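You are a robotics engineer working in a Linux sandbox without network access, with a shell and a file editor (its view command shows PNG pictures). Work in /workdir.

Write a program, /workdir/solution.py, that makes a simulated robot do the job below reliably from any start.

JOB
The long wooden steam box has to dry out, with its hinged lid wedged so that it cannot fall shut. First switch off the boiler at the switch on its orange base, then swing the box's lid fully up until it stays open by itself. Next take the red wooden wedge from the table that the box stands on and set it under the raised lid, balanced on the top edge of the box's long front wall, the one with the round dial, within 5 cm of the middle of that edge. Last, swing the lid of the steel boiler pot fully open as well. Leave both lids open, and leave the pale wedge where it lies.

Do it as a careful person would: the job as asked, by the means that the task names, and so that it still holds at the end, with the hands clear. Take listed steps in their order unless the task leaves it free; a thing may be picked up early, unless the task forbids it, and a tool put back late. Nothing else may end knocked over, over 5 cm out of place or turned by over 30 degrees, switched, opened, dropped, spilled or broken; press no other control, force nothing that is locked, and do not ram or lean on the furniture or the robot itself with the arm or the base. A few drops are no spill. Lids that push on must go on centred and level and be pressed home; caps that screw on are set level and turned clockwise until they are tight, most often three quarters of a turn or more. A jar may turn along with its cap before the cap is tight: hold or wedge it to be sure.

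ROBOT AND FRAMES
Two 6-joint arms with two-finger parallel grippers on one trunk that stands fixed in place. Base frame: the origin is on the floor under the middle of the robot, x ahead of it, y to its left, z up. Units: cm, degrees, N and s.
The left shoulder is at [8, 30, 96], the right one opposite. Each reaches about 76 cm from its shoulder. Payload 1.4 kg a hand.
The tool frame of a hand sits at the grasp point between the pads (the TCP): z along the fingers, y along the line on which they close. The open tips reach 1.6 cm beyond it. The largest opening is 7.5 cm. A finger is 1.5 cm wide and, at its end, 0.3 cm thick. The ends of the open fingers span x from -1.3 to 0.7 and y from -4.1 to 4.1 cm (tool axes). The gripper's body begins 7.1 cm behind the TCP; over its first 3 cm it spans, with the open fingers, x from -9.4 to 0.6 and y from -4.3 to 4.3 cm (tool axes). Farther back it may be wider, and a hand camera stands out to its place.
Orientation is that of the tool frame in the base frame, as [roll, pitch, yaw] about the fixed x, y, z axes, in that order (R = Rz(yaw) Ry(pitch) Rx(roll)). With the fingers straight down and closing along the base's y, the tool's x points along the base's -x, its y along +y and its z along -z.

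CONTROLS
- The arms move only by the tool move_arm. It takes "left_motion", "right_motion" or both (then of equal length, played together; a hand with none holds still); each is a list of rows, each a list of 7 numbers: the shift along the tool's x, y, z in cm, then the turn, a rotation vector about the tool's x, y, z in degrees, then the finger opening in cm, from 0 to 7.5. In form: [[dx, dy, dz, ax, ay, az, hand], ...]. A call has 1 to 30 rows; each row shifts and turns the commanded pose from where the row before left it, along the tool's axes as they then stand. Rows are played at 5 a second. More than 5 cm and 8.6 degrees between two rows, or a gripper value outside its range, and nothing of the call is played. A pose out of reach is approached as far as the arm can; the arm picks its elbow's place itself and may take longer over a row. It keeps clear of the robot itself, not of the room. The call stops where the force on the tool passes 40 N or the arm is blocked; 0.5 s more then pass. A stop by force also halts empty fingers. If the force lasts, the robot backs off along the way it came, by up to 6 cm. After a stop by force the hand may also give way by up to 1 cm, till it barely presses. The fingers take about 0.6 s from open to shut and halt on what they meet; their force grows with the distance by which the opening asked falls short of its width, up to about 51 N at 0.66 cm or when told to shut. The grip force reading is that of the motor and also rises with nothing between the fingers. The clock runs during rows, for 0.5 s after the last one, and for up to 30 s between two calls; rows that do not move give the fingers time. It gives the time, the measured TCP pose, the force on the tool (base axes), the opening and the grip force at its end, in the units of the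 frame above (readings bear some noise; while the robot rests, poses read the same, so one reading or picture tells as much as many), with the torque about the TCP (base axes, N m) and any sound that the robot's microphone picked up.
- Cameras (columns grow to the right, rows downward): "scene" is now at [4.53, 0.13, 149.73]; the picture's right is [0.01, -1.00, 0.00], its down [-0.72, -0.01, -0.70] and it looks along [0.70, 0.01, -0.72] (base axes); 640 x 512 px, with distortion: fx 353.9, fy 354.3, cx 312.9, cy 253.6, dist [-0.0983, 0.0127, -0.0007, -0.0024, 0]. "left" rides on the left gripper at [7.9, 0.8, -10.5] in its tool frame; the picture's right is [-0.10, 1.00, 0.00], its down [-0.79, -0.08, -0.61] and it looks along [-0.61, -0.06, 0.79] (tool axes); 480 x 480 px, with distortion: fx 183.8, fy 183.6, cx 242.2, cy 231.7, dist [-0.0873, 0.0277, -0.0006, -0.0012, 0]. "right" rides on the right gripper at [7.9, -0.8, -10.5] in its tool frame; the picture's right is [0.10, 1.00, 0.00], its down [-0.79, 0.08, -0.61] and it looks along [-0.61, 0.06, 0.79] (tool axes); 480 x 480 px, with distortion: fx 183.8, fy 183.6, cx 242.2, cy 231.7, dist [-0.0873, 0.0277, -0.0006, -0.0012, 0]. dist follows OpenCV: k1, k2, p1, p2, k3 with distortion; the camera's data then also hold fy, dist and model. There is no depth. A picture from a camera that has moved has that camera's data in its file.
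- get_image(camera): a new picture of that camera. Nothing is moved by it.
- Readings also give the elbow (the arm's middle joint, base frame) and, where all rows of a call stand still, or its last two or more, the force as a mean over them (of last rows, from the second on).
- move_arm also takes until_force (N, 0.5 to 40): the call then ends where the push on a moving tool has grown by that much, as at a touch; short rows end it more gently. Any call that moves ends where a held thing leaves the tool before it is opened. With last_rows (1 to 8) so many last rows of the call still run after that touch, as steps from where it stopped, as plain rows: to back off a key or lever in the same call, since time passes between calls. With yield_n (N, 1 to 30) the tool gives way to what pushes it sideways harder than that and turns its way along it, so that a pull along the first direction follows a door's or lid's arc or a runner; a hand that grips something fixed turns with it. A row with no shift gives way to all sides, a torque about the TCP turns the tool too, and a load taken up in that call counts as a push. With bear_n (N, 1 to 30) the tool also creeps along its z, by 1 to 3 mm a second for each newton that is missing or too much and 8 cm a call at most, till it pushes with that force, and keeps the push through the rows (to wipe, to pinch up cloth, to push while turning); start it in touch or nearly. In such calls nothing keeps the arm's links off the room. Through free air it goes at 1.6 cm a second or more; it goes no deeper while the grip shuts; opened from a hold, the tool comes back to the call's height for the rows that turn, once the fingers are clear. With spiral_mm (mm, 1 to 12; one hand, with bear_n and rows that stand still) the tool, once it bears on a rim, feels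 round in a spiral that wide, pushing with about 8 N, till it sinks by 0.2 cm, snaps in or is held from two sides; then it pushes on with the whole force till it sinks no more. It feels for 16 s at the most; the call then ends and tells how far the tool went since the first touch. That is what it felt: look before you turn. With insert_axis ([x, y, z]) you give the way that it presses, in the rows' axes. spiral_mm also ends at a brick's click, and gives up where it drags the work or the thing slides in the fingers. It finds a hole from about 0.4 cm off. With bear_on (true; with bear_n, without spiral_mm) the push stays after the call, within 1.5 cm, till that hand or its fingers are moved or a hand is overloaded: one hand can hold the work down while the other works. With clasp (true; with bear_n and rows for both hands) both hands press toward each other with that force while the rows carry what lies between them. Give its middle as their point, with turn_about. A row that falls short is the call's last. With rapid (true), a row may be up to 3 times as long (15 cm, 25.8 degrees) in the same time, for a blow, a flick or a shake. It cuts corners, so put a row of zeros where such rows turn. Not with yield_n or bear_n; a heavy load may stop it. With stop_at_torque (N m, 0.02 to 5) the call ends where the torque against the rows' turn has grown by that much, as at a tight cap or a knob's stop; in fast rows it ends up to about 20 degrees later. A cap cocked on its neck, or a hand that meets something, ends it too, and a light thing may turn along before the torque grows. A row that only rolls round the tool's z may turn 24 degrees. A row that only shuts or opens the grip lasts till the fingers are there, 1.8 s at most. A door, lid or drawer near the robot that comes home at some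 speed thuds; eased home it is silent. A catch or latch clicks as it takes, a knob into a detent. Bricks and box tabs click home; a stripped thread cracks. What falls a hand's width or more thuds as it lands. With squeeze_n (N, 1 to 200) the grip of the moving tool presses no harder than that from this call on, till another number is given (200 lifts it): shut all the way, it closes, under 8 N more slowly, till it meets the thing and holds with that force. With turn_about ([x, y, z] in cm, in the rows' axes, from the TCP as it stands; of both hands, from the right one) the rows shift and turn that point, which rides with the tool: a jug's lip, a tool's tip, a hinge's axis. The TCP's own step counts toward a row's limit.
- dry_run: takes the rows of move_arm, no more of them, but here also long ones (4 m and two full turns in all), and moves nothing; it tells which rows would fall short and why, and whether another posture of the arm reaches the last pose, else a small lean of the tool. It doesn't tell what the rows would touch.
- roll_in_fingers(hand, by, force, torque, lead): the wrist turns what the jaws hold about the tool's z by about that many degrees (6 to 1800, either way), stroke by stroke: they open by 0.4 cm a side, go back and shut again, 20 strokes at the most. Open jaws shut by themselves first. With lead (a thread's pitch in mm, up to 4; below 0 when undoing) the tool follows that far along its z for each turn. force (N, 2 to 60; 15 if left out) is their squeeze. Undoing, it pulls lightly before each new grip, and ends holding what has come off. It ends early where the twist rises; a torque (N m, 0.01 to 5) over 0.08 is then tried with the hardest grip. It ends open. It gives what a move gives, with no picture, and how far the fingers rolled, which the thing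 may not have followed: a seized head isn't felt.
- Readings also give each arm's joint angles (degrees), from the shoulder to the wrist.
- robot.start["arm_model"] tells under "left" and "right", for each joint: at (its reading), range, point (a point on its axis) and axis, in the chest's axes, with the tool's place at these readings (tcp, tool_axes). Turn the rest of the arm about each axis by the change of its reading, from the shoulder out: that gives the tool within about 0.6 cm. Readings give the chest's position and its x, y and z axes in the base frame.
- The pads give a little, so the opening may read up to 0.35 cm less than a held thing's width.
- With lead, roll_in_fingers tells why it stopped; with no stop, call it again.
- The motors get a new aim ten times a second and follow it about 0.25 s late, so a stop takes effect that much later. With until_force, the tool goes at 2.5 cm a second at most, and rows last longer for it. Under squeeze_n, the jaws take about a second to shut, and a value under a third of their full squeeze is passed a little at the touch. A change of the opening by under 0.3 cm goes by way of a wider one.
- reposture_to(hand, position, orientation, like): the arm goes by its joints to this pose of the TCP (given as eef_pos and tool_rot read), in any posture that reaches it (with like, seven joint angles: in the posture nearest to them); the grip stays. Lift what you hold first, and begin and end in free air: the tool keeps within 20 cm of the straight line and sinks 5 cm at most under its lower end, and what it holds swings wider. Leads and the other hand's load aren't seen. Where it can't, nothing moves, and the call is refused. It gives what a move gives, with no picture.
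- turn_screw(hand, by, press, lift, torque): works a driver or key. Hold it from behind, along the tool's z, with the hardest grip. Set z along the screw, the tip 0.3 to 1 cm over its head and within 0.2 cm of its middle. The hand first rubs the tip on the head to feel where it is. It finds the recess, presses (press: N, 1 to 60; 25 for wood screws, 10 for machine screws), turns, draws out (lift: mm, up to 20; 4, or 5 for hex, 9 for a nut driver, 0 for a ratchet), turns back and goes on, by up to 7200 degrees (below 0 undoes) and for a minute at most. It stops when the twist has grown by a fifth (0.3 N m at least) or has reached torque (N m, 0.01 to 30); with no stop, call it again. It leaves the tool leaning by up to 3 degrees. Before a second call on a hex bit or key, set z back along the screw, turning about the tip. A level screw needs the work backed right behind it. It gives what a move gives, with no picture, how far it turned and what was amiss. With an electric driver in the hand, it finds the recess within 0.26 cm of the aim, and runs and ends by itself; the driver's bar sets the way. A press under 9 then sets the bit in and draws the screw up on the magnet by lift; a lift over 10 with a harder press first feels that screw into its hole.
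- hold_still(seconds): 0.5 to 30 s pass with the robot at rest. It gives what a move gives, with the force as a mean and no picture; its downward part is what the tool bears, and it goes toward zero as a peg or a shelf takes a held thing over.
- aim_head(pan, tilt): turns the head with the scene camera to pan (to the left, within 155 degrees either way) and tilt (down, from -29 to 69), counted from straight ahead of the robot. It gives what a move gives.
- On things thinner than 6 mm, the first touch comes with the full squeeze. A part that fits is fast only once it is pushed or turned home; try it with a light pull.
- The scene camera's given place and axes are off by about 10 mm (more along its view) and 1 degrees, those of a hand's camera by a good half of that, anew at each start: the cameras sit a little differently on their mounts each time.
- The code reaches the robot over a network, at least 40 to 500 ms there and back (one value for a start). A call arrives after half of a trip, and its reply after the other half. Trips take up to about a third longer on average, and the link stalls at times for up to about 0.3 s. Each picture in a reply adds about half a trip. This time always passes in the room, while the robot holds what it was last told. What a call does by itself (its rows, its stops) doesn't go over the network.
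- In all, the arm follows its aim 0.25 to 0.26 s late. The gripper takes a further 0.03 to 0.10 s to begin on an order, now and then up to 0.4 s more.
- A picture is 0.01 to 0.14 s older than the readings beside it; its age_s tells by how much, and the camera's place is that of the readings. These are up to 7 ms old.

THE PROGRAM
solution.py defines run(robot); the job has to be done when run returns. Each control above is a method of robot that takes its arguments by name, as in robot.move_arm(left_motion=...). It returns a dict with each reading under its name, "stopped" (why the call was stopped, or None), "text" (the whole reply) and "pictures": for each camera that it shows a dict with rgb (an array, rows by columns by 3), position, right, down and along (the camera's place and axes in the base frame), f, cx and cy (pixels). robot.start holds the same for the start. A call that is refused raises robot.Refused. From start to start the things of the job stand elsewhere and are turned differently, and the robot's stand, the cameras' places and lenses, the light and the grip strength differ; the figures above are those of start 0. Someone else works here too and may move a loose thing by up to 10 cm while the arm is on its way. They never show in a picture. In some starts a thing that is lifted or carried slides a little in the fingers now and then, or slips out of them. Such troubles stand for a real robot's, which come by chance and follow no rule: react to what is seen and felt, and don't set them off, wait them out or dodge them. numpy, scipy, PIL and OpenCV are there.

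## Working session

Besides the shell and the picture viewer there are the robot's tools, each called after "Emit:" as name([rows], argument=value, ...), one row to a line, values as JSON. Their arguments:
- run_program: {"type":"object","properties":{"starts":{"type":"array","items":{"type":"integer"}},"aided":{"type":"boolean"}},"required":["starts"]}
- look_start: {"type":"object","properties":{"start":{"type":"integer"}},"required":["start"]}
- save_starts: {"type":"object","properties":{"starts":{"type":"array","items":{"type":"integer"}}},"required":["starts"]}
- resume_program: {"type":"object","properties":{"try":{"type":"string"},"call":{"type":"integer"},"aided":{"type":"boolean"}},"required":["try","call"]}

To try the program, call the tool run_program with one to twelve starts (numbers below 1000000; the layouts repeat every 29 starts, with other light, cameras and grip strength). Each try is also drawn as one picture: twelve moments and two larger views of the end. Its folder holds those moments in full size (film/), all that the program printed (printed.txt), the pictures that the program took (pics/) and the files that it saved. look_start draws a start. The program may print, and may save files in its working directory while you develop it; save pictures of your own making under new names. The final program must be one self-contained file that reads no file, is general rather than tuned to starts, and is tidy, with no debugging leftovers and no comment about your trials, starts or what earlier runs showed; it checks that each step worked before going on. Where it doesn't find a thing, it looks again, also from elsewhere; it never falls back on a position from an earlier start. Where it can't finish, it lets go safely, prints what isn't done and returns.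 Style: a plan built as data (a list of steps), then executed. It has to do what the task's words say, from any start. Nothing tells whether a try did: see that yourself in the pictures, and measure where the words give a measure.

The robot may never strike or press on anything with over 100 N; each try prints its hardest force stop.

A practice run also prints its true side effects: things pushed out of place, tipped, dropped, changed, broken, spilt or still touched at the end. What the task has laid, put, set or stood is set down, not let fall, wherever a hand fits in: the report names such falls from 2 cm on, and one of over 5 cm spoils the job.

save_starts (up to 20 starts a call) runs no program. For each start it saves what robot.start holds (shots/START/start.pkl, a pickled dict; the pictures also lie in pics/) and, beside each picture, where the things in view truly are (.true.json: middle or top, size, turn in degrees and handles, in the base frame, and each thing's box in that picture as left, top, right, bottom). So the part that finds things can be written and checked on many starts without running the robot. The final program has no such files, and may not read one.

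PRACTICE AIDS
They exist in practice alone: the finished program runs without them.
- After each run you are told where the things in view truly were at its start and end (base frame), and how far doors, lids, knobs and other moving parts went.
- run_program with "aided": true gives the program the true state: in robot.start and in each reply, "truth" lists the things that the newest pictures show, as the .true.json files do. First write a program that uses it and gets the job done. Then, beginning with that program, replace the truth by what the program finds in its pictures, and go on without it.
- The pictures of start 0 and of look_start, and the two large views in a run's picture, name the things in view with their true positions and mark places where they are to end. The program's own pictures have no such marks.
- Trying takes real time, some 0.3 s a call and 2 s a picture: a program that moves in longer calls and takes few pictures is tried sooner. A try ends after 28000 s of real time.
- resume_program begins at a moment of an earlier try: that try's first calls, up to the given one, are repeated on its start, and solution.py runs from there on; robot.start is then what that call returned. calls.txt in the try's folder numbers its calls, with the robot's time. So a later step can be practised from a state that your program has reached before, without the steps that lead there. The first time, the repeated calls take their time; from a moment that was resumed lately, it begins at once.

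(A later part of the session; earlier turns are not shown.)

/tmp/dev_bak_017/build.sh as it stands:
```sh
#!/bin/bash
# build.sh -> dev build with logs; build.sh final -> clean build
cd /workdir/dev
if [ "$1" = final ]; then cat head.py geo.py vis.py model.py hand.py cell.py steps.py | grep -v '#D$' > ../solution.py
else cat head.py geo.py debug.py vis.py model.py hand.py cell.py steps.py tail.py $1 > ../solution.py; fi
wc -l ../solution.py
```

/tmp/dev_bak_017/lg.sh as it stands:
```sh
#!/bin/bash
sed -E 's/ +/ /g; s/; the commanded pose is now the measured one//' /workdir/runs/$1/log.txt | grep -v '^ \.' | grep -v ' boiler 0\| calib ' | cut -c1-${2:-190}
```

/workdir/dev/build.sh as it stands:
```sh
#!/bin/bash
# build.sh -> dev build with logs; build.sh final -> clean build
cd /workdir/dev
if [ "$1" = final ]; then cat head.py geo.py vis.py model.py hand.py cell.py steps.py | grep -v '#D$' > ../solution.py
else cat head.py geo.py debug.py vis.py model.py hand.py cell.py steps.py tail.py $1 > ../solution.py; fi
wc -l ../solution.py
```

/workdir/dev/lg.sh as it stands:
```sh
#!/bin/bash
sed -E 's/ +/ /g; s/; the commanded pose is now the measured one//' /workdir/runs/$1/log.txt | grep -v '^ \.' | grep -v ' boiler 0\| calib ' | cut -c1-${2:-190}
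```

```bash
cd /workdir/dev; sed -i 's/^TIP_INWARD = .*/TIP_INWARD = [(-4.9, 1.4, 8), (-4.9, 2.1, 12), (-2.6, 4.2, 20)]/' steps.py; ./build.sh ex12.py
```

```text
1457 ../solution.py
```

Emit:
resume_program(try="022_start29", call=68, aided=true)

```text
start 29: the program ran to its end; ended at 242 s after 82 calls; force stops 0; side effects: none; picture: runs/031_start29/film.png
truly, at the start (base frame, cm): steam boiler switch middle [47.9, -23.0, 77.9], turned to 50.0 degrees (shut 0.0, open 50.0); steam box lid middle [62.9, 18.0, 86.0], turned to -0.0 degrees (shut 0.0, open 105.0); padauk wedge middle [46.2, 37.8, 73.5], turned 0.0 degrees; boiler lid middle [62.7, -23.0, 94.7], turned to -0.0 degrees (shut 0.0, open 110.0); pine wedge middle [46.5, -3.2, 73.5], turned 0.0 degrees
truly, at the end (base frame, cm): steam boiler switch middle [48.0, -23.0, 76.3], turned to 0.1 degrees (shut 0.0, open 50.0); steam box lid middle [77.7, 18.0, 99.1], turned to 105.0 degrees (shut 0.0, open 105.0); padauk wedge middle [52.0, 19.2, 86.1], turned -180.0 degrees; boiler lid middle [62.7, -23.0, 94.7], turned to -0.0 degrees (shut 0.0, open 110.0); pine wedge middle [46.5, -3.2, 73.5], turned 0.0 degrees
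truly, parts that move: steam boiler switch turns from 0 (shut) to 50 (open) degrees: 50 at the start, 0.1 to 50 on the way, 0.1 at the end; steam box lid turns from 0 (shut) to 105 (open) degrees: -0 at the start, -0 to 105 on the way, 105 at the end; boiler lid turns from 0 (shut) to 110 (open) degrees: -0 at the start, -0 to -0 on the way, -0 at the end
outward
[-6.1  20.72  0.4  89.   90.  ]
inward
True
```

```bash
cd /workdir/dev; ./lg.sh 031_start29 170 | grep 'stood\|tipped\|FAIL\|!!'; ./build.sh
```

```text
185.0 c38 stood [-5.24 21.74 0.7 8. 93. ] [-0.02 -0.04 0.11 0.06 -0.28 -0.08]
188.1 c40 tipped [ -4.82 19.07 0.4 -170. 90. ] [ 0.04 -0.08 -0. -0.29 -0.03 0.04]
190.5 c41 tipped [ -2.67 19.15 0.2 179. 7. ] [-0.09 0.01 -0.15 0.1 0.05 -0.19]
1437 ../solution.py
```

```bash
cd /workdir/dev; ./build.sh; rm -rf /tmp/dev_bak_031; cp -r /workdir/dev /tmp/dev_bak_031
```

```text
1437 ../solution.py
```

Emit:
run_program(starts=[113,105,99,93,87,88,111,96,104,112,114,115], aided=true)

```text
start 113: the program ran to its end; ended at 215 s after 116 calls; force stops 0; side effects: none; picture: runs/032_start113/film.png
truly, at the start (base frame, cm): steam boiler switch middle [47.9, -38.0, 77.9], turned to 50.0 degrees (shut 0.0, open 50.0); steam box lid middle [62.9, 3.0, 86.0], turned to -0.0 degrees (shut 0.0, open 105.0); padauk wedge middle [48.5, 20.0, 73.5], turned 0.0 degrees; boiler lid middle [62.7, -38.0, 94.7], turned to -0.0 degrees (shut 0.0, open 110.0); pine wedge middle [48.8, -21.0, 73.5], turned 0.0 degrees
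truly, at the end (base frame, cm): steam boiler switch middle [48.0, -38.0, 76.3], turned to 0.1 degrees (shut 0.0, open 50.0); steam box lid middle [77.7, 3.0, 99.1], turned to 105.0 degrees (shut 0.0, open 105.0); padauk wedge middle [51.9, 4.5, 86.1], turned 0.0 degrees; boiler lid middle [74.6, -38.0, 102.7], turned to 110.0 degrees (shut 0.0, open 110.0); pine wedge middle [48.8, -21.0, 73.5], turned 0.0 degrees
truly, parts that move: steam boiler switch turns from 0 (shut) to 50 (open) degrees: 50 at the start, 0.1 to 50 on the way, 0.1 at the end; steam box lid turns from 0 (shut) to 105 (open) degrees: -0 at the start, -0 to 105 on the way, 105 at the end; boiler lid turns from 0 (shut) to 110 (open) degrees: -0 at the start, -0 to 110 on the way, 110 at the end

start 105: the program ran to its end; ended at 195 s after 127 calls; force stops 0; side effects: none; picture: runs/032_start105/film.png
truly, at the start (base frame, cm): steam boiler switch middle [57.2, 17.6, 77.9], turned to 50.0 degrees (shut 0.0, open 50.0); steam box lid middle [38.8, 57.2, 86.0], turned to -0.0 degrees (shut 0.0, open 105.0); padauk wedge middle [11.7, 60.7, 73.5], turned 45.0 degrees; boiler lid middle [67.7, 28.1, 94.7], turned to -0.0 degrees (shut 0.0, open 110.0); pine wedge middle [40.9, 31.9, 73.5], turned 45.0 degrees
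truly, at the end (base frame, cm): steam boiler switch middle [57.2, 17.6, 76.3], turned to 0.1 degrees (shut 0.0, open 50.0); steam box lid middle [49.3, 67.7, 99.1], turned to 105.0 degrees (shut 0.0, open 105.0); padauk wedge middle [31.4, 48.9, 86.1], turned 46.0 degrees; boiler lid middle [76.1, 36.5, 102.7], turned to 110.0 degrees (shut 0.0, open 110.0); pine wedge middle [40.9, 31.9, 73.5], turned 45.0 degrees
truly, parts that move: steam boiler switch turns from 0 (shut) to 50 (open) degrees: 50 at the start, 0.1 to 50 on the way, 0.1 at the end; steam box lid turns from 0 (shut) to 105 (open) degrees: -0 at the start, -0 to 105 on the way, 105 at the end; boiler lid turns from 0 (shut) to 110 (open) degrees: -0 at the start, -0 to 110 on the way, 110 at the end

start 99: the program ran to its end; ended at 181 s after 123 calls; force stops 0; side effects: none; picture: runs/032_start99/film.png
truly, at the start (base frame, cm): steam boiler switch middle [47.9, -18.0, 77.9], turned to 50.0 degrees (shut 0.0, open 50.0); steam box lid middle [62.9, 23.0, 86.0], turned to -0.0 degrees (shut 0.0, open 105.0); padauk wedge middle [46.2, 30.2, 73.5], turned 0.0 degrees; boiler lid middle [62.7, -18.0, 94.7], turned to -0.0 degrees (shut 0.0, open 110.0); pine wedge middle [46.5, -10.8, 73.5], turned 0.0 degrees
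truly, at the end (base frame, cm): steam boiler switch middle [48.0, -18.0, 76.3], turned to 0.1 degrees (shut 0.0, open 50.0); steam box lid middle [77.7, 23.0, 99.1], turned to 105.0 degrees (shut 0.0, open 105.0); padauk wedge middle [52.0, 23.1, 86.1], turned 0.0 degrees; boiler lid middle [74.6, -18.0, 102.7], turned to 110.0 degrees (shut 0.0, open 110.0); pine wedge middle [46.5, -10.8, 73.5], turned 0.0 degrees
truly, parts that move: steam boiler switch turns from 0 (shut) to 50 (open) degrees: 50 at the start, 0.1 to 50 on the way, 0.1 at the end; steam box lid turns from 0 (shut) to 105 (open) degrees: -0 at the start, -0 to 105 on the way, 105 at the end; boiler lid turns from 0 (shut) to 110 (open) degrees: -0 at the start, -0 to 110 on the way, 110 at the end

start 93: the program ran to its end; ended at 179 s after 111 calls; force stops 0; side effects: padauk wedge tipped; padauk wedge on the floor; padauk wedge was dropped, not set down; picture: runs/032_start93/film.png
truly, at the start (base frame, cm): steam boiler switch middle [47.9, -28.0, 77.9], turned to 50.0 degrees (shut 0.0, open 50.0); steam box lid middle [62.9, 13.0, 86.0], turned to -0.0 degrees (shut 0.0, open 105.0); padauk wedge middle [46.2, 20.7, 73.5], turned 0.0 degrees; boiler lid middle [62.7, -28.0, 94.7], turned to -0.0 degrees (shut 0.0, open 110.0); pine wedge middle [46.5, -20.3, 73.5], turned 0.0 degrees
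truly, at the end (base frame, cm): steam boiler switch middle [48.0, -28.0, 76.3], turned to 0.1 degrees (shut 0.0, open 50.0); steam box lid middle [77.7, 13.0, 99.1], turned to 105.0 degrees (shut 0.0, open 105.0); padauk wedge middle [9.7, 48.7, 0.1], turned -180.0 degrees; boiler lid middle [62.7, -28.0, 94.7], turned to -0.0 degrees (shut 0.0, open 110.0); pine wedge middle [46.5, -20.3, 73.5], turned 0.0 degrees
truly, parts that move: steam boiler switch turns from 0 (shut) to 50 (open) degrees: 50 at the start, 0.1 to 50 on the way, 0.1 at the end; steam box lid turns from 0 (shut) to 105 (open) degrees: -0 at the start, -0 to 105 on the way, 105 at the end; boiler lid turns from 0 (shut) to 110 (open) degrees: -0 at the start, -0 to -0 on the way, -0 at the end
Trying to set the red wedge on the box's front wall: stopped in row 14 (left hand): the held thing left the tool; the commanded pose is now the measured one.
check failed set the red wedge on the box's front wall
Trying to set the red wedge on the box's front wall: the red wedge is nowhere on the bench.
check failed set the red wedge on the box's front wall
Trying to set the red wedge on the box's front wall: the red wedge is nowhere on the bench.
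check failed set the red wedge on the box's front wall
Trying to set the red wedge on the box's front wall: the red wedge is nowhere on the bench.
check failed set the red wedge on the box's front wall
Not done: set the red wedge on the box's front wall.
Not done: swing the pot's lid fully open.

start 87: the program ran to its end; ended at 218 s after 124 calls; force stops 0; side effects: none; picture: runs/032_start87/film.png
truly, at the start (base frame, cm): steam boiler switch middle [47.9, -23.0, 77.9], turned to 50.0 degrees (shut 0.0, open 50.0); steam box lid middle [62.9, 18.0, 86.0], turned to -0.0 degrees (shut 0.0, open 105.0); padauk wedge middle [46.2, 37.8, 73.5], turned 0.0 degrees; boiler lid middle [62.7, -23.0, 94.7], turned to -0.0 degrees (shut 0.0, open 110.0); pine wedge middle [46.5, -3.2, 73.5], turned 0.0 degrees
truly, at the end (base frame, cm): steam boiler switch middle [48.0, -23.0, 76.3], turned to 0.1 degrees (shut 0.0, open 50.0); steam box lid middle [77.7, 18.0, 99.1], turned to 104.9 degrees (shut 0.0, open 105.0); padauk wedge middle [51.9, 18.4, 86.1], turned -1.0 degrees; boiler lid middle [74.6, -23.0, 102.7], turned to 110.0 degrees (shut 0.0, open 110.0); pine wedge middle [46.5, -3.2, 73.5], turned 0.0 degrees
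truly, parts that move: steam boiler switch turns from 0 (shut) to 50 (open) degrees: 50 at the start, 0.1 to 50 on the way, 0.1 at the end; steam box lid turns from 0 (shut) to 105 (open) degrees: -0 at the start, -0 to 104.9 on the way, 104.9 at the end; boiler lid turns from 0 (shut) to 110 (open) degrees: -0 at the start, -0 to 110 on the way, 110 at the end

start 88: the program ran to its end; ended at 170 s after 116 calls; force stops 0; side effects: none; picture: runs/032_start88/film.png
truly, at the start (base frame, cm): steam boiler switch middle [42.9, -33.0, 77.9], turned to 50.0 degrees (shut 0.0, open 50.0); steam box lid middle [57.9, 8.0, 86.0], turned to -0.0 degrees (shut 0.0, open 105.0); padauk wedge middle [41.2, 29.9, 73.5], turned 0.0 degrees; boiler lid middle [57.7, -33.0, 94.7], turned to -0.0 degrees (shut 0.0, open 110.0); pine wedge middle [41.5, -11.1, 73.5], turned 0.0 degrees
truly, at the end (base frame, cm): steam boiler switch middle [43.0, -33.0, 76.3], turned to 0.1 degrees (shut 0.0, open 50.0); steam box lid middle [72.7, 8.0, 99.1], turned to 105.0 degrees (shut 0.0, open 105.0); padauk wedge middle [46.9, 9.5, 86.1], turned -1.0 degrees; boiler lid middle [69.6, -33.0, 102.7], turned to 110.0 degrees (shut 0.0, open 110.0); pine wedge middle [41.5, -11.1, 73.5], turned 0.0 degrees
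truly, parts that move: steam boiler switch turns from 0 (shut) to 50 (open) degrees: 50 at the start, 0.1 to 50 on the way, 0.1 at the end; steam box lid turns from 0 (shut) to 105 (open) degrees: -0 at the start, -0 to 105 on the way, 105 at the end; boiler lid turns from 0 (shut) to 110 (open) degrees: -0 at the start, -0 to 110 on the way, 110 at the end

start 111: the program ran to its end; ended at 159 s after 112 calls; force stops 0; side effects: none; picture: runs/032_start111/film.png
truly, at the start (base frame, cm): steam boiler switch middle [47.9, -28.0, 77.9], turned to 50.0 degrees (shut 0.0, open 50.0); steam box lid middle [62.9, 13.0, 86.0], turned to -0.0 degrees (shut 0.0, open 105.0); padauk wedge middle [46.2, 25.8, 73.5], turned 0.0 degrees; boiler lid middle [62.7, -28.0, 94.7], turned to -0.0 degrees (shut 0.0, open 110.0); pine wedge middle [46.5, -15.2, 73.5], turned 0.0 degrees
truly, at the end (base frame, cm): steam boiler switch middle [48.0, -28.0, 76.3], turned to 0.1 degrees (shut 0.0, open 50.0); steam box lid middle [77.7, 13.0, 99.1], turned to 105.0 degrees (shut 0.0, open 105.0); padauk wedge middle [51.9, 14.0, 86.1], turned -1.0 degrees; boiler lid middle [74.6, -28.0, 102.7], turned to 110.0 degrees (shut 0.0, open 110.0); pine wedge middle [46.5, -15.2, 73.5], turned 0.0 degrees
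truly, parts that move: steam boiler switch turns from 0 (shut) to 50 (open) degrees: 50 at the start, 0.1 to 50 on the way, 0.1 at the end; steam box lid turns from 0 (shut) to 105 (open) degrees: -0 at the start, -0 to 105 on the way, 105 at the end; boiler lid turns from 0 (shut) to 110 (open) degrees: -0 at the start, -0 to 110 on the way, 110 at the end

start 96: the program ran to its end; ended at 193 s after 114 calls; force stops 0; side effects: none; picture: runs/032_start96/film.png
truly, at the start (base frame, cm): steam boiler switch middle [42.9, -28.0, 77.9], turned to 50.0 degrees (shut 0.0, open 50.0); steam box lid middle [57.9, 13.0, 86.0], turned to -0.0 degrees (shut 0.0, open 105.0); padauk wedge middle [41.2, 35.4, 73.5], turned 0.0 degrees; boiler lid middle [57.7, -28.0, 94.7], turned to -0.0 degrees (shut 0.0, open 110.0); pine wedge middle [41.5, -5.6, 73.5], turned 0.0 degrees
truly, at the end (base frame, cm): steam boiler switch middle [43.0, -28.0, 76.3], turned to 0.1 degrees (shut 0.0, open 50.0); steam box lid middle [72.7, 13.0, 99.1], turned to 105.0 degrees (shut 0.0, open 105.0); padauk wedge middle [46.9, 14.0, 86.1], turned 0.0 degrees; boiler lid middle [69.6, -28.0, 102.7], turned to 110.0 degrees (shut 0.0, open 110.0); pine wedge middle [41.5, -5.6, 73.5], turned 0.0 degrees
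truly, parts that move: steam boiler switch turns from 0 (shut) to 50 (open) degrees: 50 at the start, 0.1 to 50 on the way, 0.1 at the end; steam box lid turns from 0 (shut) to 105 (open) degrees: -0 at the start, -0 to 105 on the way, 105 at the end; boiler lid turns from 0 (shut) to 110 (open) degrees: -0 at the start, -0 to 110 on the way, 110 at the end

start 104: the program ran to its end; ended at 192 s after 112 calls; force stops 0; side effects: none; picture: runs/032_start104/film.png
truly, at the start (base frame, cm): steam boiler switch middle [47.9, -28.0, 77.9], turned to 50.0 degrees (shut 0.0, open 50.0); steam box lid middle [62.9, 13.0, 86.0], turned to -0.0 degrees (shut 0.0, open 105.0); padauk wedge middle [46.2, 36.5, 73.5], turned 0.0 degrees; boiler lid middle [62.7, -28.0, 94.7], turned to -0.0 degrees (shut 0.0, open 110.0); pine wedge middle [46.5, -4.5, 73.5], turned 0.0 degrees
truly, at the end (base frame, cm): steam boiler switch middle [48.0, -28.0, 76.3], turned to 0.1 degrees (shut 0.0, open 50.0); steam box lid middle [77.7, 13.0, 99.1], turned to 105.0 degrees (shut 0.0, open 105.0); padauk wedge middle [52.0, 13.9, 86.1], turned 0.0 degrees; boiler lid middle [74.6, -28.0, 102.7], turned to 110.0 degrees (shut 0.0, open 110.0); pine wedge middle [46.5, -4.5, 73.5], turned 0.0 degrees
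truly, parts that move: steam boiler switch turns from 0 (shut) to 50 (open) degrees: 50 at the start, 0.1 to 50 on the way, 0.1 at the end; steam box lid turns from 0 (shut) to 105 (open) degrees: -0 at the start, -0 to 105 on the way, 105 at the end; boiler lid turns from 0 (shut) to 110 (open) degrees: -0 at the start, -0 to 110 on the way, 110 at the end

start 112: the program ran to its end; ended at 181 s after 121 calls; force stops 0; side effects: none; picture: runs/032_start112/film.png
truly, at the start (base frame, cm): steam boiler switch middle [47.9, -28.0, 77.9], turned to 50.0 degrees (shut 0.0, open 50.0); steam box lid middle [62.9, 13.0, 86.0], turned to -0.0 degrees (shut 0.0, open 105.0); padauk wedge middle [46.2, 33.5, 73.5], turned 0.0 degrees; boiler lid middle [62.7, -28.0, 94.7], turned to -0.0 degrees (shut 0.0, open 110.0); pine wedge middle [46.5, -7.5, 73.5], turned 0.0 degrees
truly, at the end (base frame, cm): steam boiler switch middle [48.0, -28.0, 76.3], turned to 0.1 degrees (shut 0.0, open 50.0); steam box lid middle [77.7, 13.0, 99.1], turned to 105.0 degrees (shut 0.0, open 105.0); padauk wedge middle [51.8, 13.8, 86.1], turned -1.0 degrees; boiler lid middle [74.6, -28.0, 102.7], turned to 110.0 degrees (shut 0.0, open 110.0); pine wedge middle [46.5, -7.5, 73.5], turned 0.0 degrees
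truly, parts that move: steam boiler switch turns from 0 (shut) to 50 (open) degrees: 50 at the start, 0.1 to 50 on the way, 0.1 at the end; steam box lid turns from 0 (shut) to 105 (open) degrees: -0 at the start, -0 to 105 on the way, 105 at the end; boiler lid turns from 0 (shut) to 110 (open) degrees: -0 at the start, -0 to 110 on the way, 110 at the end

start 114: the program ran to its end; ended at 186 s after 122 calls; force stops 0; side effects: none; picture: runs/032_start114/film.png
truly, at the start (base frame, cm): steam boiler switch middle [47.9, -23.0, 77.9], turned to 50.0 degrees (shut 0.0, open 50.0); steam box lid middle [62.9, 18.0, 86.0], turned to -0.0 degrees (shut 0.0, open 105.0); padauk wedge middle [46.2, 28.9, 73.5], turned 0.0 degrees; boiler lid middle [62.7, -23.0, 94.7], turned to -0.0 degrees (shut 0.0, open 110.0); pine wedge middle [46.5, -12.1, 73.5], turned 0.0 degrees
truly, at the end (base frame, cm): steam boiler switch middle [48.0, -23.0, 76.3], turned to 0.1 degrees (shut 0.0, open 50.0); steam box lid middle [77.7, 18.0, 99.1], turned to 105.0 degrees (shut 0.0, open 105.0); padauk wedge middle [51.9, 18.7, 86.1], turned -1.0 degrees; boiler lid middle [74.6, -23.0, 102.7], turned to 110.0 degrees (shut 0.0, open 110.0); pine wedge middle [46.5, -12.1, 73.5], turned 0.0 degrees
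truly, parts that move: steam boiler switch turns from 0 (shut) to 50 (open) degrees: 50 at the start, 0.1 to 50 on the way, 0.1 at the end; steam box lid turns from 0 (shut) to 105 (open) degrees: -0 at the start, -0 to 105 on the way, 105 at the end; boiler lid turns from 0 (shut) to 110 (open) degrees: -0 at the start, -0 to 110 on the way, 110 at the end

start 115: the program ran to its end; ended at 198 s after 120 calls; force stops 0; side effects: none; picture: runs/032_start115/film.png
truly, at the start (base frame, cm): steam boiler switch middle [47.9, -28.0, 77.9], turned to 50.0 degrees (shut 0.0, open 50.0); steam box lid middle [62.9, 13.0, 86.0], turned to -0.0 degrees (shut 0.0, open 105.0); padauk wedge middle [46.2, 33.8, 73.5], turned 0.0 degrees; boiler lid middle [62.7, -28.0, 94.7], turned to -0.0 degrees (shut 0.0, open 110.0); pine wedge middle [46.5, -7.2, 73.5], turned 0.0 degrees
truly, at the end (base frame, cm): steam boiler switch middle [48.0, -28.0, 76.3], turned to 0.1 degrees (shut 0.0, open 50.0); steam box lid middle [77.7, 13.0, 99.1], turned to 105.0 degrees (shut 0.0, open 105.0); padauk wedge middle [51.8, 13.9, 86.1], turned 0.0 degrees; boiler lid middle [74.6, -28.0, 102.7], turned to 110.0 degrees (shut 0.0, open 110.0); pine wedge middle [46.5, -7.2, 73.5], turned 0.0 degrees
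truly, parts that move: steam boiler switch turns from 0 (shut) to 50 (open) degrees: 50 at the start, 0.1 to 50 on the way, 0.1 at the end; steam box lid turns from 0 (shut) to 105 (open) degrees: -0 at the start, -0 to 105 on the way, 105 at the end; boiler lid turns from 0 (shut) to 110 (open) degrees: -0 at the start, -0 to 110 on the way, 110 at the end
```

```bash
cd /workdir/dev; for b in 032_start93 015_start7 008_start18 020_start24; do ./lg.sh $b 170 | grep -B4 -A3 '!!.*held' | grep -v ' look \| travel ' | head -9; echo; done; for r in ../runs/032_*; do b=$(basename $r); echo -n "$b "; ./lg.sh $b 200 | grep ' lid 4[4-9] ' | head -1 | cut -d' ' -f4-;  ./lg.sh $b 130 | grep '!!' | grep -v 'click'; done
```

```text
 88.8 c37 settled [ 0.04 0.06 -0.03 -0. 0.14 0.14] dq [-0.17 -0.45 0.15 -0.46 0.08 -0.37]
 91.9 c39 settled [ 0.09 0.01 -0.01 0.06 0.06 0.04] dq [-0.16 -0.63 -0.11 -0.18 0.1 -0.06]
 91.9 c39 wedge #15 1.05 0 [-4.8 8.84 -0.05] [-0.86 0.19 -0.06] true [-4.75 9.05 -0. 0. 0. ]
 95.2 c41 gripped 2.94 [-4.65 9.05 0.1 0. 3. ]
 98.6 c42 !! thud stopped in row 14 (left hand): the held thing left the tool
 98.6 c42 FAILED set the red wedge on the box's front wall stopped in row 14 (left hand): the held thing left the tool
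101.4 c44 overview #17 0.72

 79.3 c35 grasp [-4.99 16.25 2.07] [ 0.07 -0.01 -1. ] 5.0
 82.0 c37 settled [-0.07 -0.06 -0.05 -0.18 0.18 -0.01] dq [-0.1 -0.18 -0.02 0.02 -0.15 0.29]
 83.7 c38 settled [-0.06 0.04 -0.07 0.08 -0.12 -0. ] dq [-0.07 0.78 0.01 -0.11 0.15 0.04]
 83.7 c38 wedge #17 1.64 0 [-4.84 15.26 -0.03] [-0.64 0.12 0.05] true [-4.75 15.35 -0. 0. 0. ]
 86.3 c39 !! None stopped in row 2 (left hand): the held thing left the tool
 86.3 c39 FAILED set the red wedge on the box's front wall stopped in row 2 (left hand): the held thing left the tool
 89.0 c41 wedge #19 1.78 0 [-5. 15.38 0. ] [-0.62 0.15 0.79] true [-4.87 15.35 -0. 1. 0. ]

137.0 c75 lid 16 105.0 18.2 F 1.0 lag -0.3 [-0.2 -0.1 0.5 -0.2 -0.6 -0.4] 7.51 [-8.0, 2.0, -3.1]
138.2 c76 lid 21 105.0 18.8 F 0.7 lag 0.7 [-0.8 -0.1 -0.2 0.7 1.5 -0.7] 7.49 [1.1, -3.3, 2.0]
139.4 c77 lid 26 105.0 25.3 F 1.1 lag 0.5 [-0.5 -0.5 -0.2 0.2 0.5 -0.4] 7.47 [3.4, -3.1, 1.4]
140.7 c78 lid 26 105.0 22.9 F 0.9 lag 0.2 [-0.5 -0.2 -0. -0.3 0.2 -0.2] 2.75 [-4.5, -1.4, 0.3]
141.8 c79 !! None stopped in row 3 (left hand): the held thing left the tool
142.8 c80 !! None stopped in row 3 (left hand): the held thing left the tool
142.8 c80 FAILED the left arm was stopped: stopped in row 3 (left hand): the held thing left the tool
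145.5 c82 !! thud None
145.5 c82 == swing the pot's lid fully open

142.8 c66 settled [-0.01 0.06 0. -0.04 0.08 0.02] dq [ 0.06 -0.18 -0.03 -0.11 0.21 0.1 ]
149.0 c71 settled [-0.04 0.04 -0.12 0.04 0.11 0.11] dq [-0.24 -0.53 0.22 0.06 -0.18 -0.43]
149.0 c71 wedge #19 1.57 0 [-4.83 13.94 -0.06] [-0.84 0.06 -0.07] true [-4.75 14.15 -0. 0. 0. ]
152.5 c73 gripped 2.94 [-5.05 14.15 0.1 0. 6. ]
154.7 c74 !! thud stopped in row 8 (left hand): the held thing left the tool
154.7 c74 FAILED set the red wedge on the box's front wall stopped in row 8 (left hand): the held thing left the tool
157.6 c76 overview #21 0.7

032_start104 lid 46 45.5 -0.0 F 8.2 lag -0.3 [ 0.1 0.1 0.3 -0.4 -0.5 -0.3] 7.53 [ 8. -4. 8.] lead 6.9
032_start105 lid 48 46.2 -0.0 F 7.6 lag 0.3 [-0.2 0.1 -0.2 0.3 0.5 -0.2] 7.5 [ 7. -2. 6.] lead 6.7
163.5 c83 !! None stopped in row 4 (left hand): the held thing left the tool
032_start111 lid 46 44.3 -0.0 F 8.2 lag 0.0 [ 0. 0.2 -0.1 -0.1 -0.1 -0.5] 7.52 [ 8. -2. 7.] lead 6.4
032_start112 lid 46 44.9 -0.0 F 7.9 lag 0.0 [-0. 0.1 -0. 0. 0.2 -0.6] 7.49 [ 9. -4. 8.] lead 7.0
032_start113 lid 44 42.2 -0.0 F 8.0 lag 0.2 [-0. -0. -0.2 -0.3 -0.1 -0.4] 7.51 [ 9. -5. 8.] lead 6.1
032_start114 lid 48 48.3 -0.0 F 7.9 lag -0.4 [ 0.1 0.2 0.5 -0.3 -0.4 -0.3] 7.51 [10. -4. 6.] lead 6.9
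032_start115 lid 46 44.9 -0.0 F 8.2 lag -0.0 [-0. 0.2 0. 0.3 0.3 -0.2] 7.5 [ 7. -4. 10.] lead 7.8
032_start87 lid 46 45.8 -0.0 F 8.1 lag -0.2 [-0. 0.1 0.3 0.2 -0.5 -0.1] 7.5 [11. -4. 8.] lead 6.6
032_start88 lid 48 46.4 -0.0 F 7.4 lag 0.1 [-0.1 0. -0. -0.5 -0.1 -0.4] 7.52 [ 7. -4. 9.] lead 6.4
032_start93 lid 46 44.4 -0.0 F 8.2 lag 0.2 [-0. -0. -0.2 0. 0.2 -0.7] 7.49 [ 5. -1. 8.] lead 6.8
 98.6 c42 !! thud stopped in row 14 (left hand): the held thing left the tool
032_start96 lid 48 46.7 -0.0 F 7.6 lag 0.1 [-0.1 0.1 -0.1 -0.1 -0.1 -0.2] 7.48 [ 7. -3. 8.] lead 6.4
032_start99 lid 48 47.0 -0.0 F 7.8 lag -0.1 [-0.1 0.1 0.2 0.2 0.1 -0.4] 7.54 [11. -4. 8.] lead 7.6
```

View /workdir/runs/032_start93/film.png

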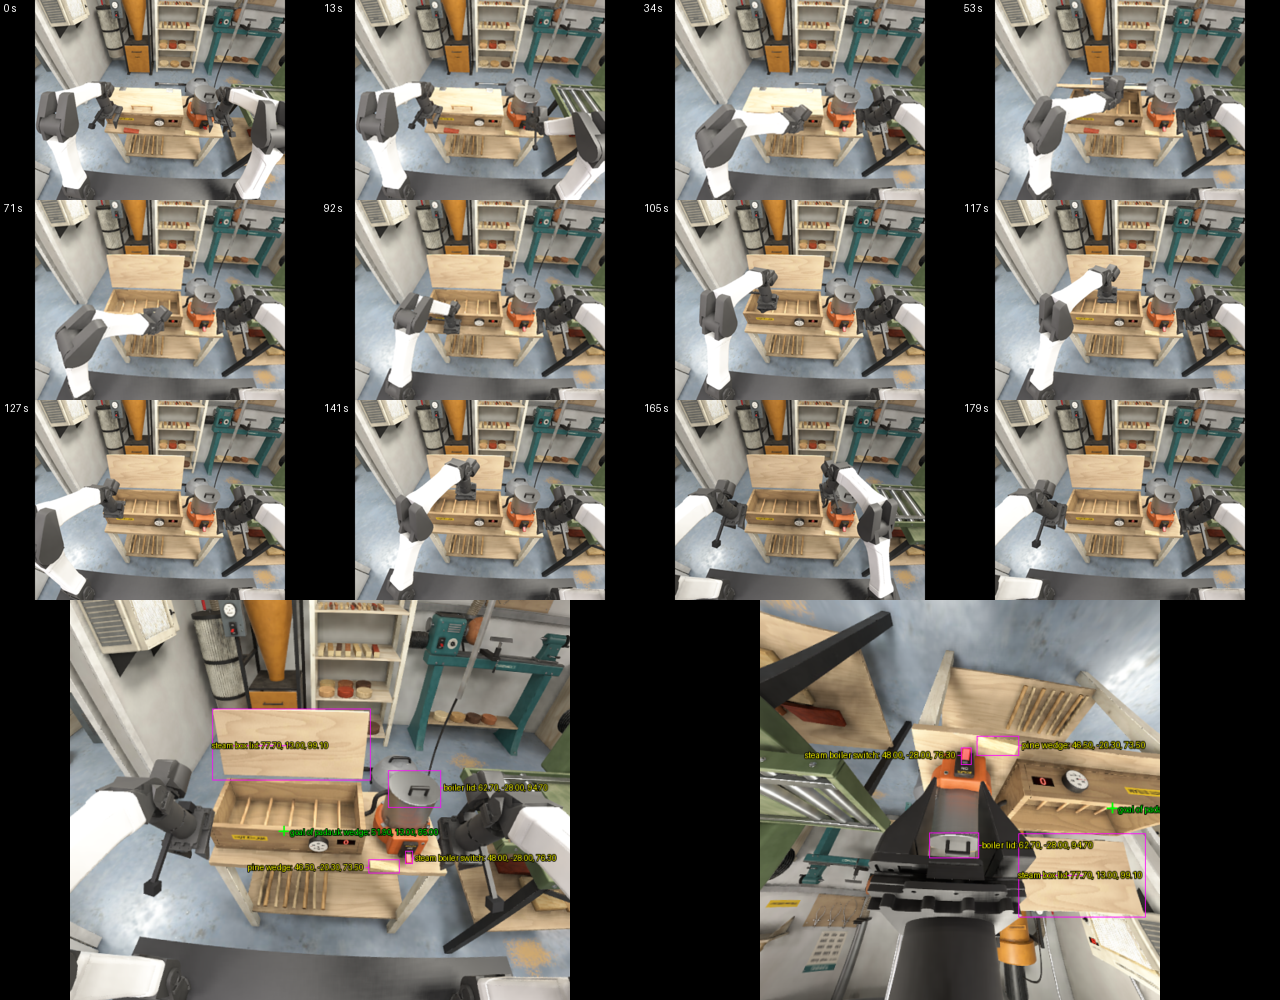

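```bash
cd /workdir/dev; ./build.sh final; cd ..; python3 -m py_compile solution.py; awk 'length>120{print FILENAME": "FNR}' solution.py; grep -n -i 'note(\|truth\|quiet(\|keep(\|open(\|pickle\|#D\|trial\|run [0-9]' solution.py; python3 - <<'EOF'
import ast,collections,builtins
src=open('/workdir/solution.py').read(); t=ast.parse(src)
loads=collections.Counter(n.id for n in ast.walk(t) if isinstance(n,ast.Name) and isinstance(n.ctx,ast.Load))
attrs=collections.Counter(n.attr for n in ast.walk(t) if isinstance(n,ast.Attribute) and isinstance(n.ctx,ast.Load))
stores={n.id for n in ast.walk(t) if isinstance(n,ast.Name) and isinstance(n.ctx,ast.Store)}
defs={n.name for n in ast.walk(t) if isinstance(n,(ast.FunctionDef,ast.ClassDef))}
args={n.arg for n in ast.walk(t) if isinstance(n,ast.arg)}
imps={(a.asname or a.name) for n in ast.walk(t) if isinstance(n,(ast.Import,ast.ImportFrom)) for a in n.names}
print('unused',[n for n in stores|defs|imps if not loads[n] and not attrs[n]])
print('undefined',[n for n in loads if n not in stores|defs|args|imps and not hasattr(builtins,n)])
for f in ast.walk(t):
    if isinstance(f,ast.FunctionDef):
        l={n.id for n in ast.walk(f) if isinstance(n,ast.Name) and isinstance(n.ctx,ast.Load)}
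        u=[n.id for n in ast.walk(f) if isinstance(n,ast.Name) and isinstance(n.ctx,ast.Store) and n.id not in l and n.id!='_']
        if u: print(f.name,u)
EOF
sed -n '1,190p' solution.py
```

```text
1370 ../solution.py
1109:def lid_is_open(cell, lid):
unused ['_', '__init__', '__len__']
undefined ['refusal', 'failure', 'stop']
follow ['passed']
"""Leave the steam box to dry: boiler off, box lid up, red wedge on the front wall, pot lid open.

The box, the boiler and the wedge are known by their shapes and found by fitting their outlines to the
pictures. Each picture from a hand also tells that hand how far it truly is from where its motors place
it. PLAN, at the end, lists the steps; each is done, checked by sight and, if need be, tried again.
"""
import contextlib
import copy
import functools
import itertools
import math
from collections import namedtuple

import cv2
import numpy as np
from scipy import ndimage
from scipy.spatial import ConvexHull
from scipy.spatial.transform import Rotation

# ---------------------------------------------------------------- geometry

X, Y, Z = np.eye(3)


def rot(axis, degrees=1.0):
    return cv2.Rodrigues(np.radians(degrees) * np.asarray(axis, float))[0]


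def rotvec(R):
    return np.degrees(Rotation.from_matrix(R).as_rotvec())


def pose(R=None, p=(0, 0, 0)):
    T = np.eye(4)
    T[:3, 3] = p
    if R is not None:
        T[:3, :3] = R
    return T


def inv(T):
    return pose(T[:3, :3].T, -T[:3, :3].T @ T[:3, 3])


def apply(T, points):
    return np.asarray(points, float) @ T[:3, :3].T + T[:3, 3]


def about(point, R):
    """The motion that turns by R about a point."""
    return pose(R, point - R @ np.asarray(point, float))


def raised(T, height):
    return pose(p=height * Z) @ T


def unit(v):
    return v / np.maximum(np.linalg.norm(v, axis=-1, keepdims=True), 1e-9)


def attitude(lean=0.0, roll=0.0, heading=0.0):
    """Fingers down, rolled about their own axis, then leant ahead toward a heading."""
    return rot(Z, heading) @ rot(Y, 180 - lean) @ rot(Z, roll)


class Solid:
    """A convex body. With traced=False it only hides what lies behind it."""

    def __init__(self, corners, colour=None, traced=True):
        self.corners = np.asarray(corners, float)
        self.colour = colour
        self.traced = traced and colour is not None
        hull = ConvexHull(self.corners)
        self.planes = np.unique(hull.equations.round(5), axis=0)
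        normals = hull.equations[:, :3]
        self.edges = np.array([
            [*self.corners[np.delete(hull.simplices[i], k)], normals[i], normals[j]]
            for i, others in enumerate(hull.neighbors) for k, j in enumerate(others)
            if i < j and normals[i] @ normals[j] < 0.99999])

    def moved(self, T, traced=True):
        other = copy.copy(self)
        other.traced = self.traced and traced
        other.corners, other.planes = apply(T, self.corners), self.planes @ inv(T)
        other.edges = np.concatenate([apply(T, self.edges[:, :2]), self.edges[:, 2:] @ T[:3, :3].T], 1)
        return other

    def hit(self, origin, rays):
        """Distance along each ray to the body (inf on a miss) and the normal there."""
        slope = rays @ self.planes[:, :3].T
        slope[np.abs(slope) < 1e-9] = 1e-9
        reach = -(self.planes[:, :3] @ origin + self.planes[:, 3]) / slope
        entries = np.where(slope < 0, reach, -np.inf)
        entry = entries.max(1)
        inside = (entry > 0) & (entry <= np.where(slope > 0, reach, np.inf).min(1))
        return np.where(inside, entry, np.inf), self.planes[entries.argmax(1), :3]

    def distance(self, points):
        """A lower bound of each point's distance from the body, negative inside."""
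        return (points @ self.planes[:, :3].T + self.planes[:, 3]).max(1)


def block(xs, ys, zs, colour=None, traced=True):
    return Solid([(x, y, z) for x in xs for y in ys for z in zs], colour, traced)


def rod(a, b, radius, colour=None, traced=True, sides=16):
    along = unit(np.subtract(b, a))
    first = unit(np.cross(along, np.eye(3)[np.abs(along).argmin()]))
    across = np.array([first, np.cross(along, first)])
    turn = np.linspace(0, 2 * np.pi, sides, endpoint=False)
    ring = radius * np.c_[np.cos(turn), np.sin(turn)] @ across
    return Solid(np.r_[ring + a, ring + b], colour, traced)


def moved(solids, T, traced=True):
    return [solid.moved(T, traced) for solid in solids]


def wireframe(solids, spacing=1.2):
    """Points along the edges of some bodies."""
    return np.concatenate([np.linspace(a, b, 2 + int(np.linalg.norm(b - a) / spacing))
                           for solid in solids for a, b, _, _ in solid.edges])


def gap(points, solids):
    return min(solid.distance(points).min() for solid in solids)

# ------------------------------------------------------------------ vision

OPPONENT = np.array([[1 / 3, 1 / 3, 1 / 3], [1.2, -1.2, 0], [0.6, 0.6, -1.2]], np.float32)
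BACKDROP = (140, 145, 155)
QUARTER_TURN = np.array([[0, 1], [-1, 0]])


class View:
    """One picture with its lens, its reported place and the robot's parts that block it."""

    def __init__(self, picture):
        self.rgb = np.ascontiguousarray(picture["rgb"], np.uint8)
        self.K = np.array([[picture["f"], 0, picture["cx"]],
                           [0, picture.get("fy", picture["f"]), picture["cy"]], [0, 0, 1.0]])
        self.dist = np.array(picture.get("dist", np.zeros(5)), float)
        axes = np.array([picture["right"], picture["down"], picture["along"]]).T
        self.pose = pose(Rotation.from_matrix(axes).as_matrix(), picture["position"])
        self.blockers = []
        smooth = cv2.GaussianBlur(self.rgb.astype(np.float32), (0, 0), 0.7) @ OPPONENT.T
        self.slopes = [cv2.Sobel(smooth, -1, dx, 1 - dx, scale=1 / 8) for dx in (1, 0)]

    def behind(self, solid):
        """The same picture, taken to be blocked by one more body."""
        other = copy.copy(self)
        other.blockers = self.blockers + [solid]
        return other

    def pixels(self, points):
        """Picture coordinates of points given in the camera's frame."""
        depth = np.maximum(points[..., 2], 0.5)
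        x, y = points[..., 0] / depth, points[..., 1] / depth
        k1, k2, p1, p2, k3 = self.dist
        r2 = np.minimum(x * x + y * y, 1.2 * (self.K[0, 2] ** 2 + self.K[1, 2] ** 2) / self.K[0, 0] ** 2)
        radial = 1 + r2 * (k1 + r2 * (k2 + r2 * k3))
        bent = np.stack([x * radial + 2 * p1 * x * y + p2 * (r2 + 2 * x * x),
                         y * radial + 2 * p2 * x * y + p1 * (r2 + 2 * y * y)], -1)
        return bent * self.K.diagonal()[:2] + self.K[:2, 2]

    def rays(self, pixels):
        flat = cv2.undistortPointsIter(np.array(pixels, float).reshape(-1, 1, 2), self.K, self.dist,
                                       None, None, (cv2.TERM_CRITERIA_COUNT, 20, 0))[:, 0]
        return unit(np.c_[flat, np.ones(len(flat))])

    def at_height(self, pixels, camera, z):
        """Where the pixels' rays meet the level z, for a camera at the given pose."""
        rays = self.rays(pixels) @ camera[:3, :3].T
        return camera[:3, 3] + rays * ((z - camera[2, 3]) / np.minimum(rays[:, 2:], -1e-3))

    def blobs(self, hues, least):
        """The pixels of each patch of a colour, given as its lowest and highest hue, saturation and value."""
        hsv = cv2.cvtColor(cv2.GaussianBlur(self.rgb, (0, 0), 0.7), cv2.COLOR_RGB2HSV)
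        mask = cv2.morphologyEx(cv2.inRange(hsv, *hues), cv2.MORPH_CLOSE, np.ones((3, 3), np.uint8))
        count, labels, stats, _ = cv2.connectedComponentsWithStats(mask)
        return [np.argwhere(labels == k)[:, ::-1] for k in range(1, count) if stats[k, cv2.CC_STAT_AREA] >= least]

    def shows(self, points, border=4):
        pixels = self.pixels(points)
        size = np.array(self.rgb.shape[1::-1])
        return ((points[:, 2] > 0.4 * np.linalg.norm(points, axis=1))
                & np.all((pixels > border) & (pixels < size - 1 - border), 1))
```

```bash
cd /workdir; cp solution.py dev/final_033.txt; md5sum solution.py
```

```text
5fd23b726d00d2524242bbb4695c2978  solution.py
```

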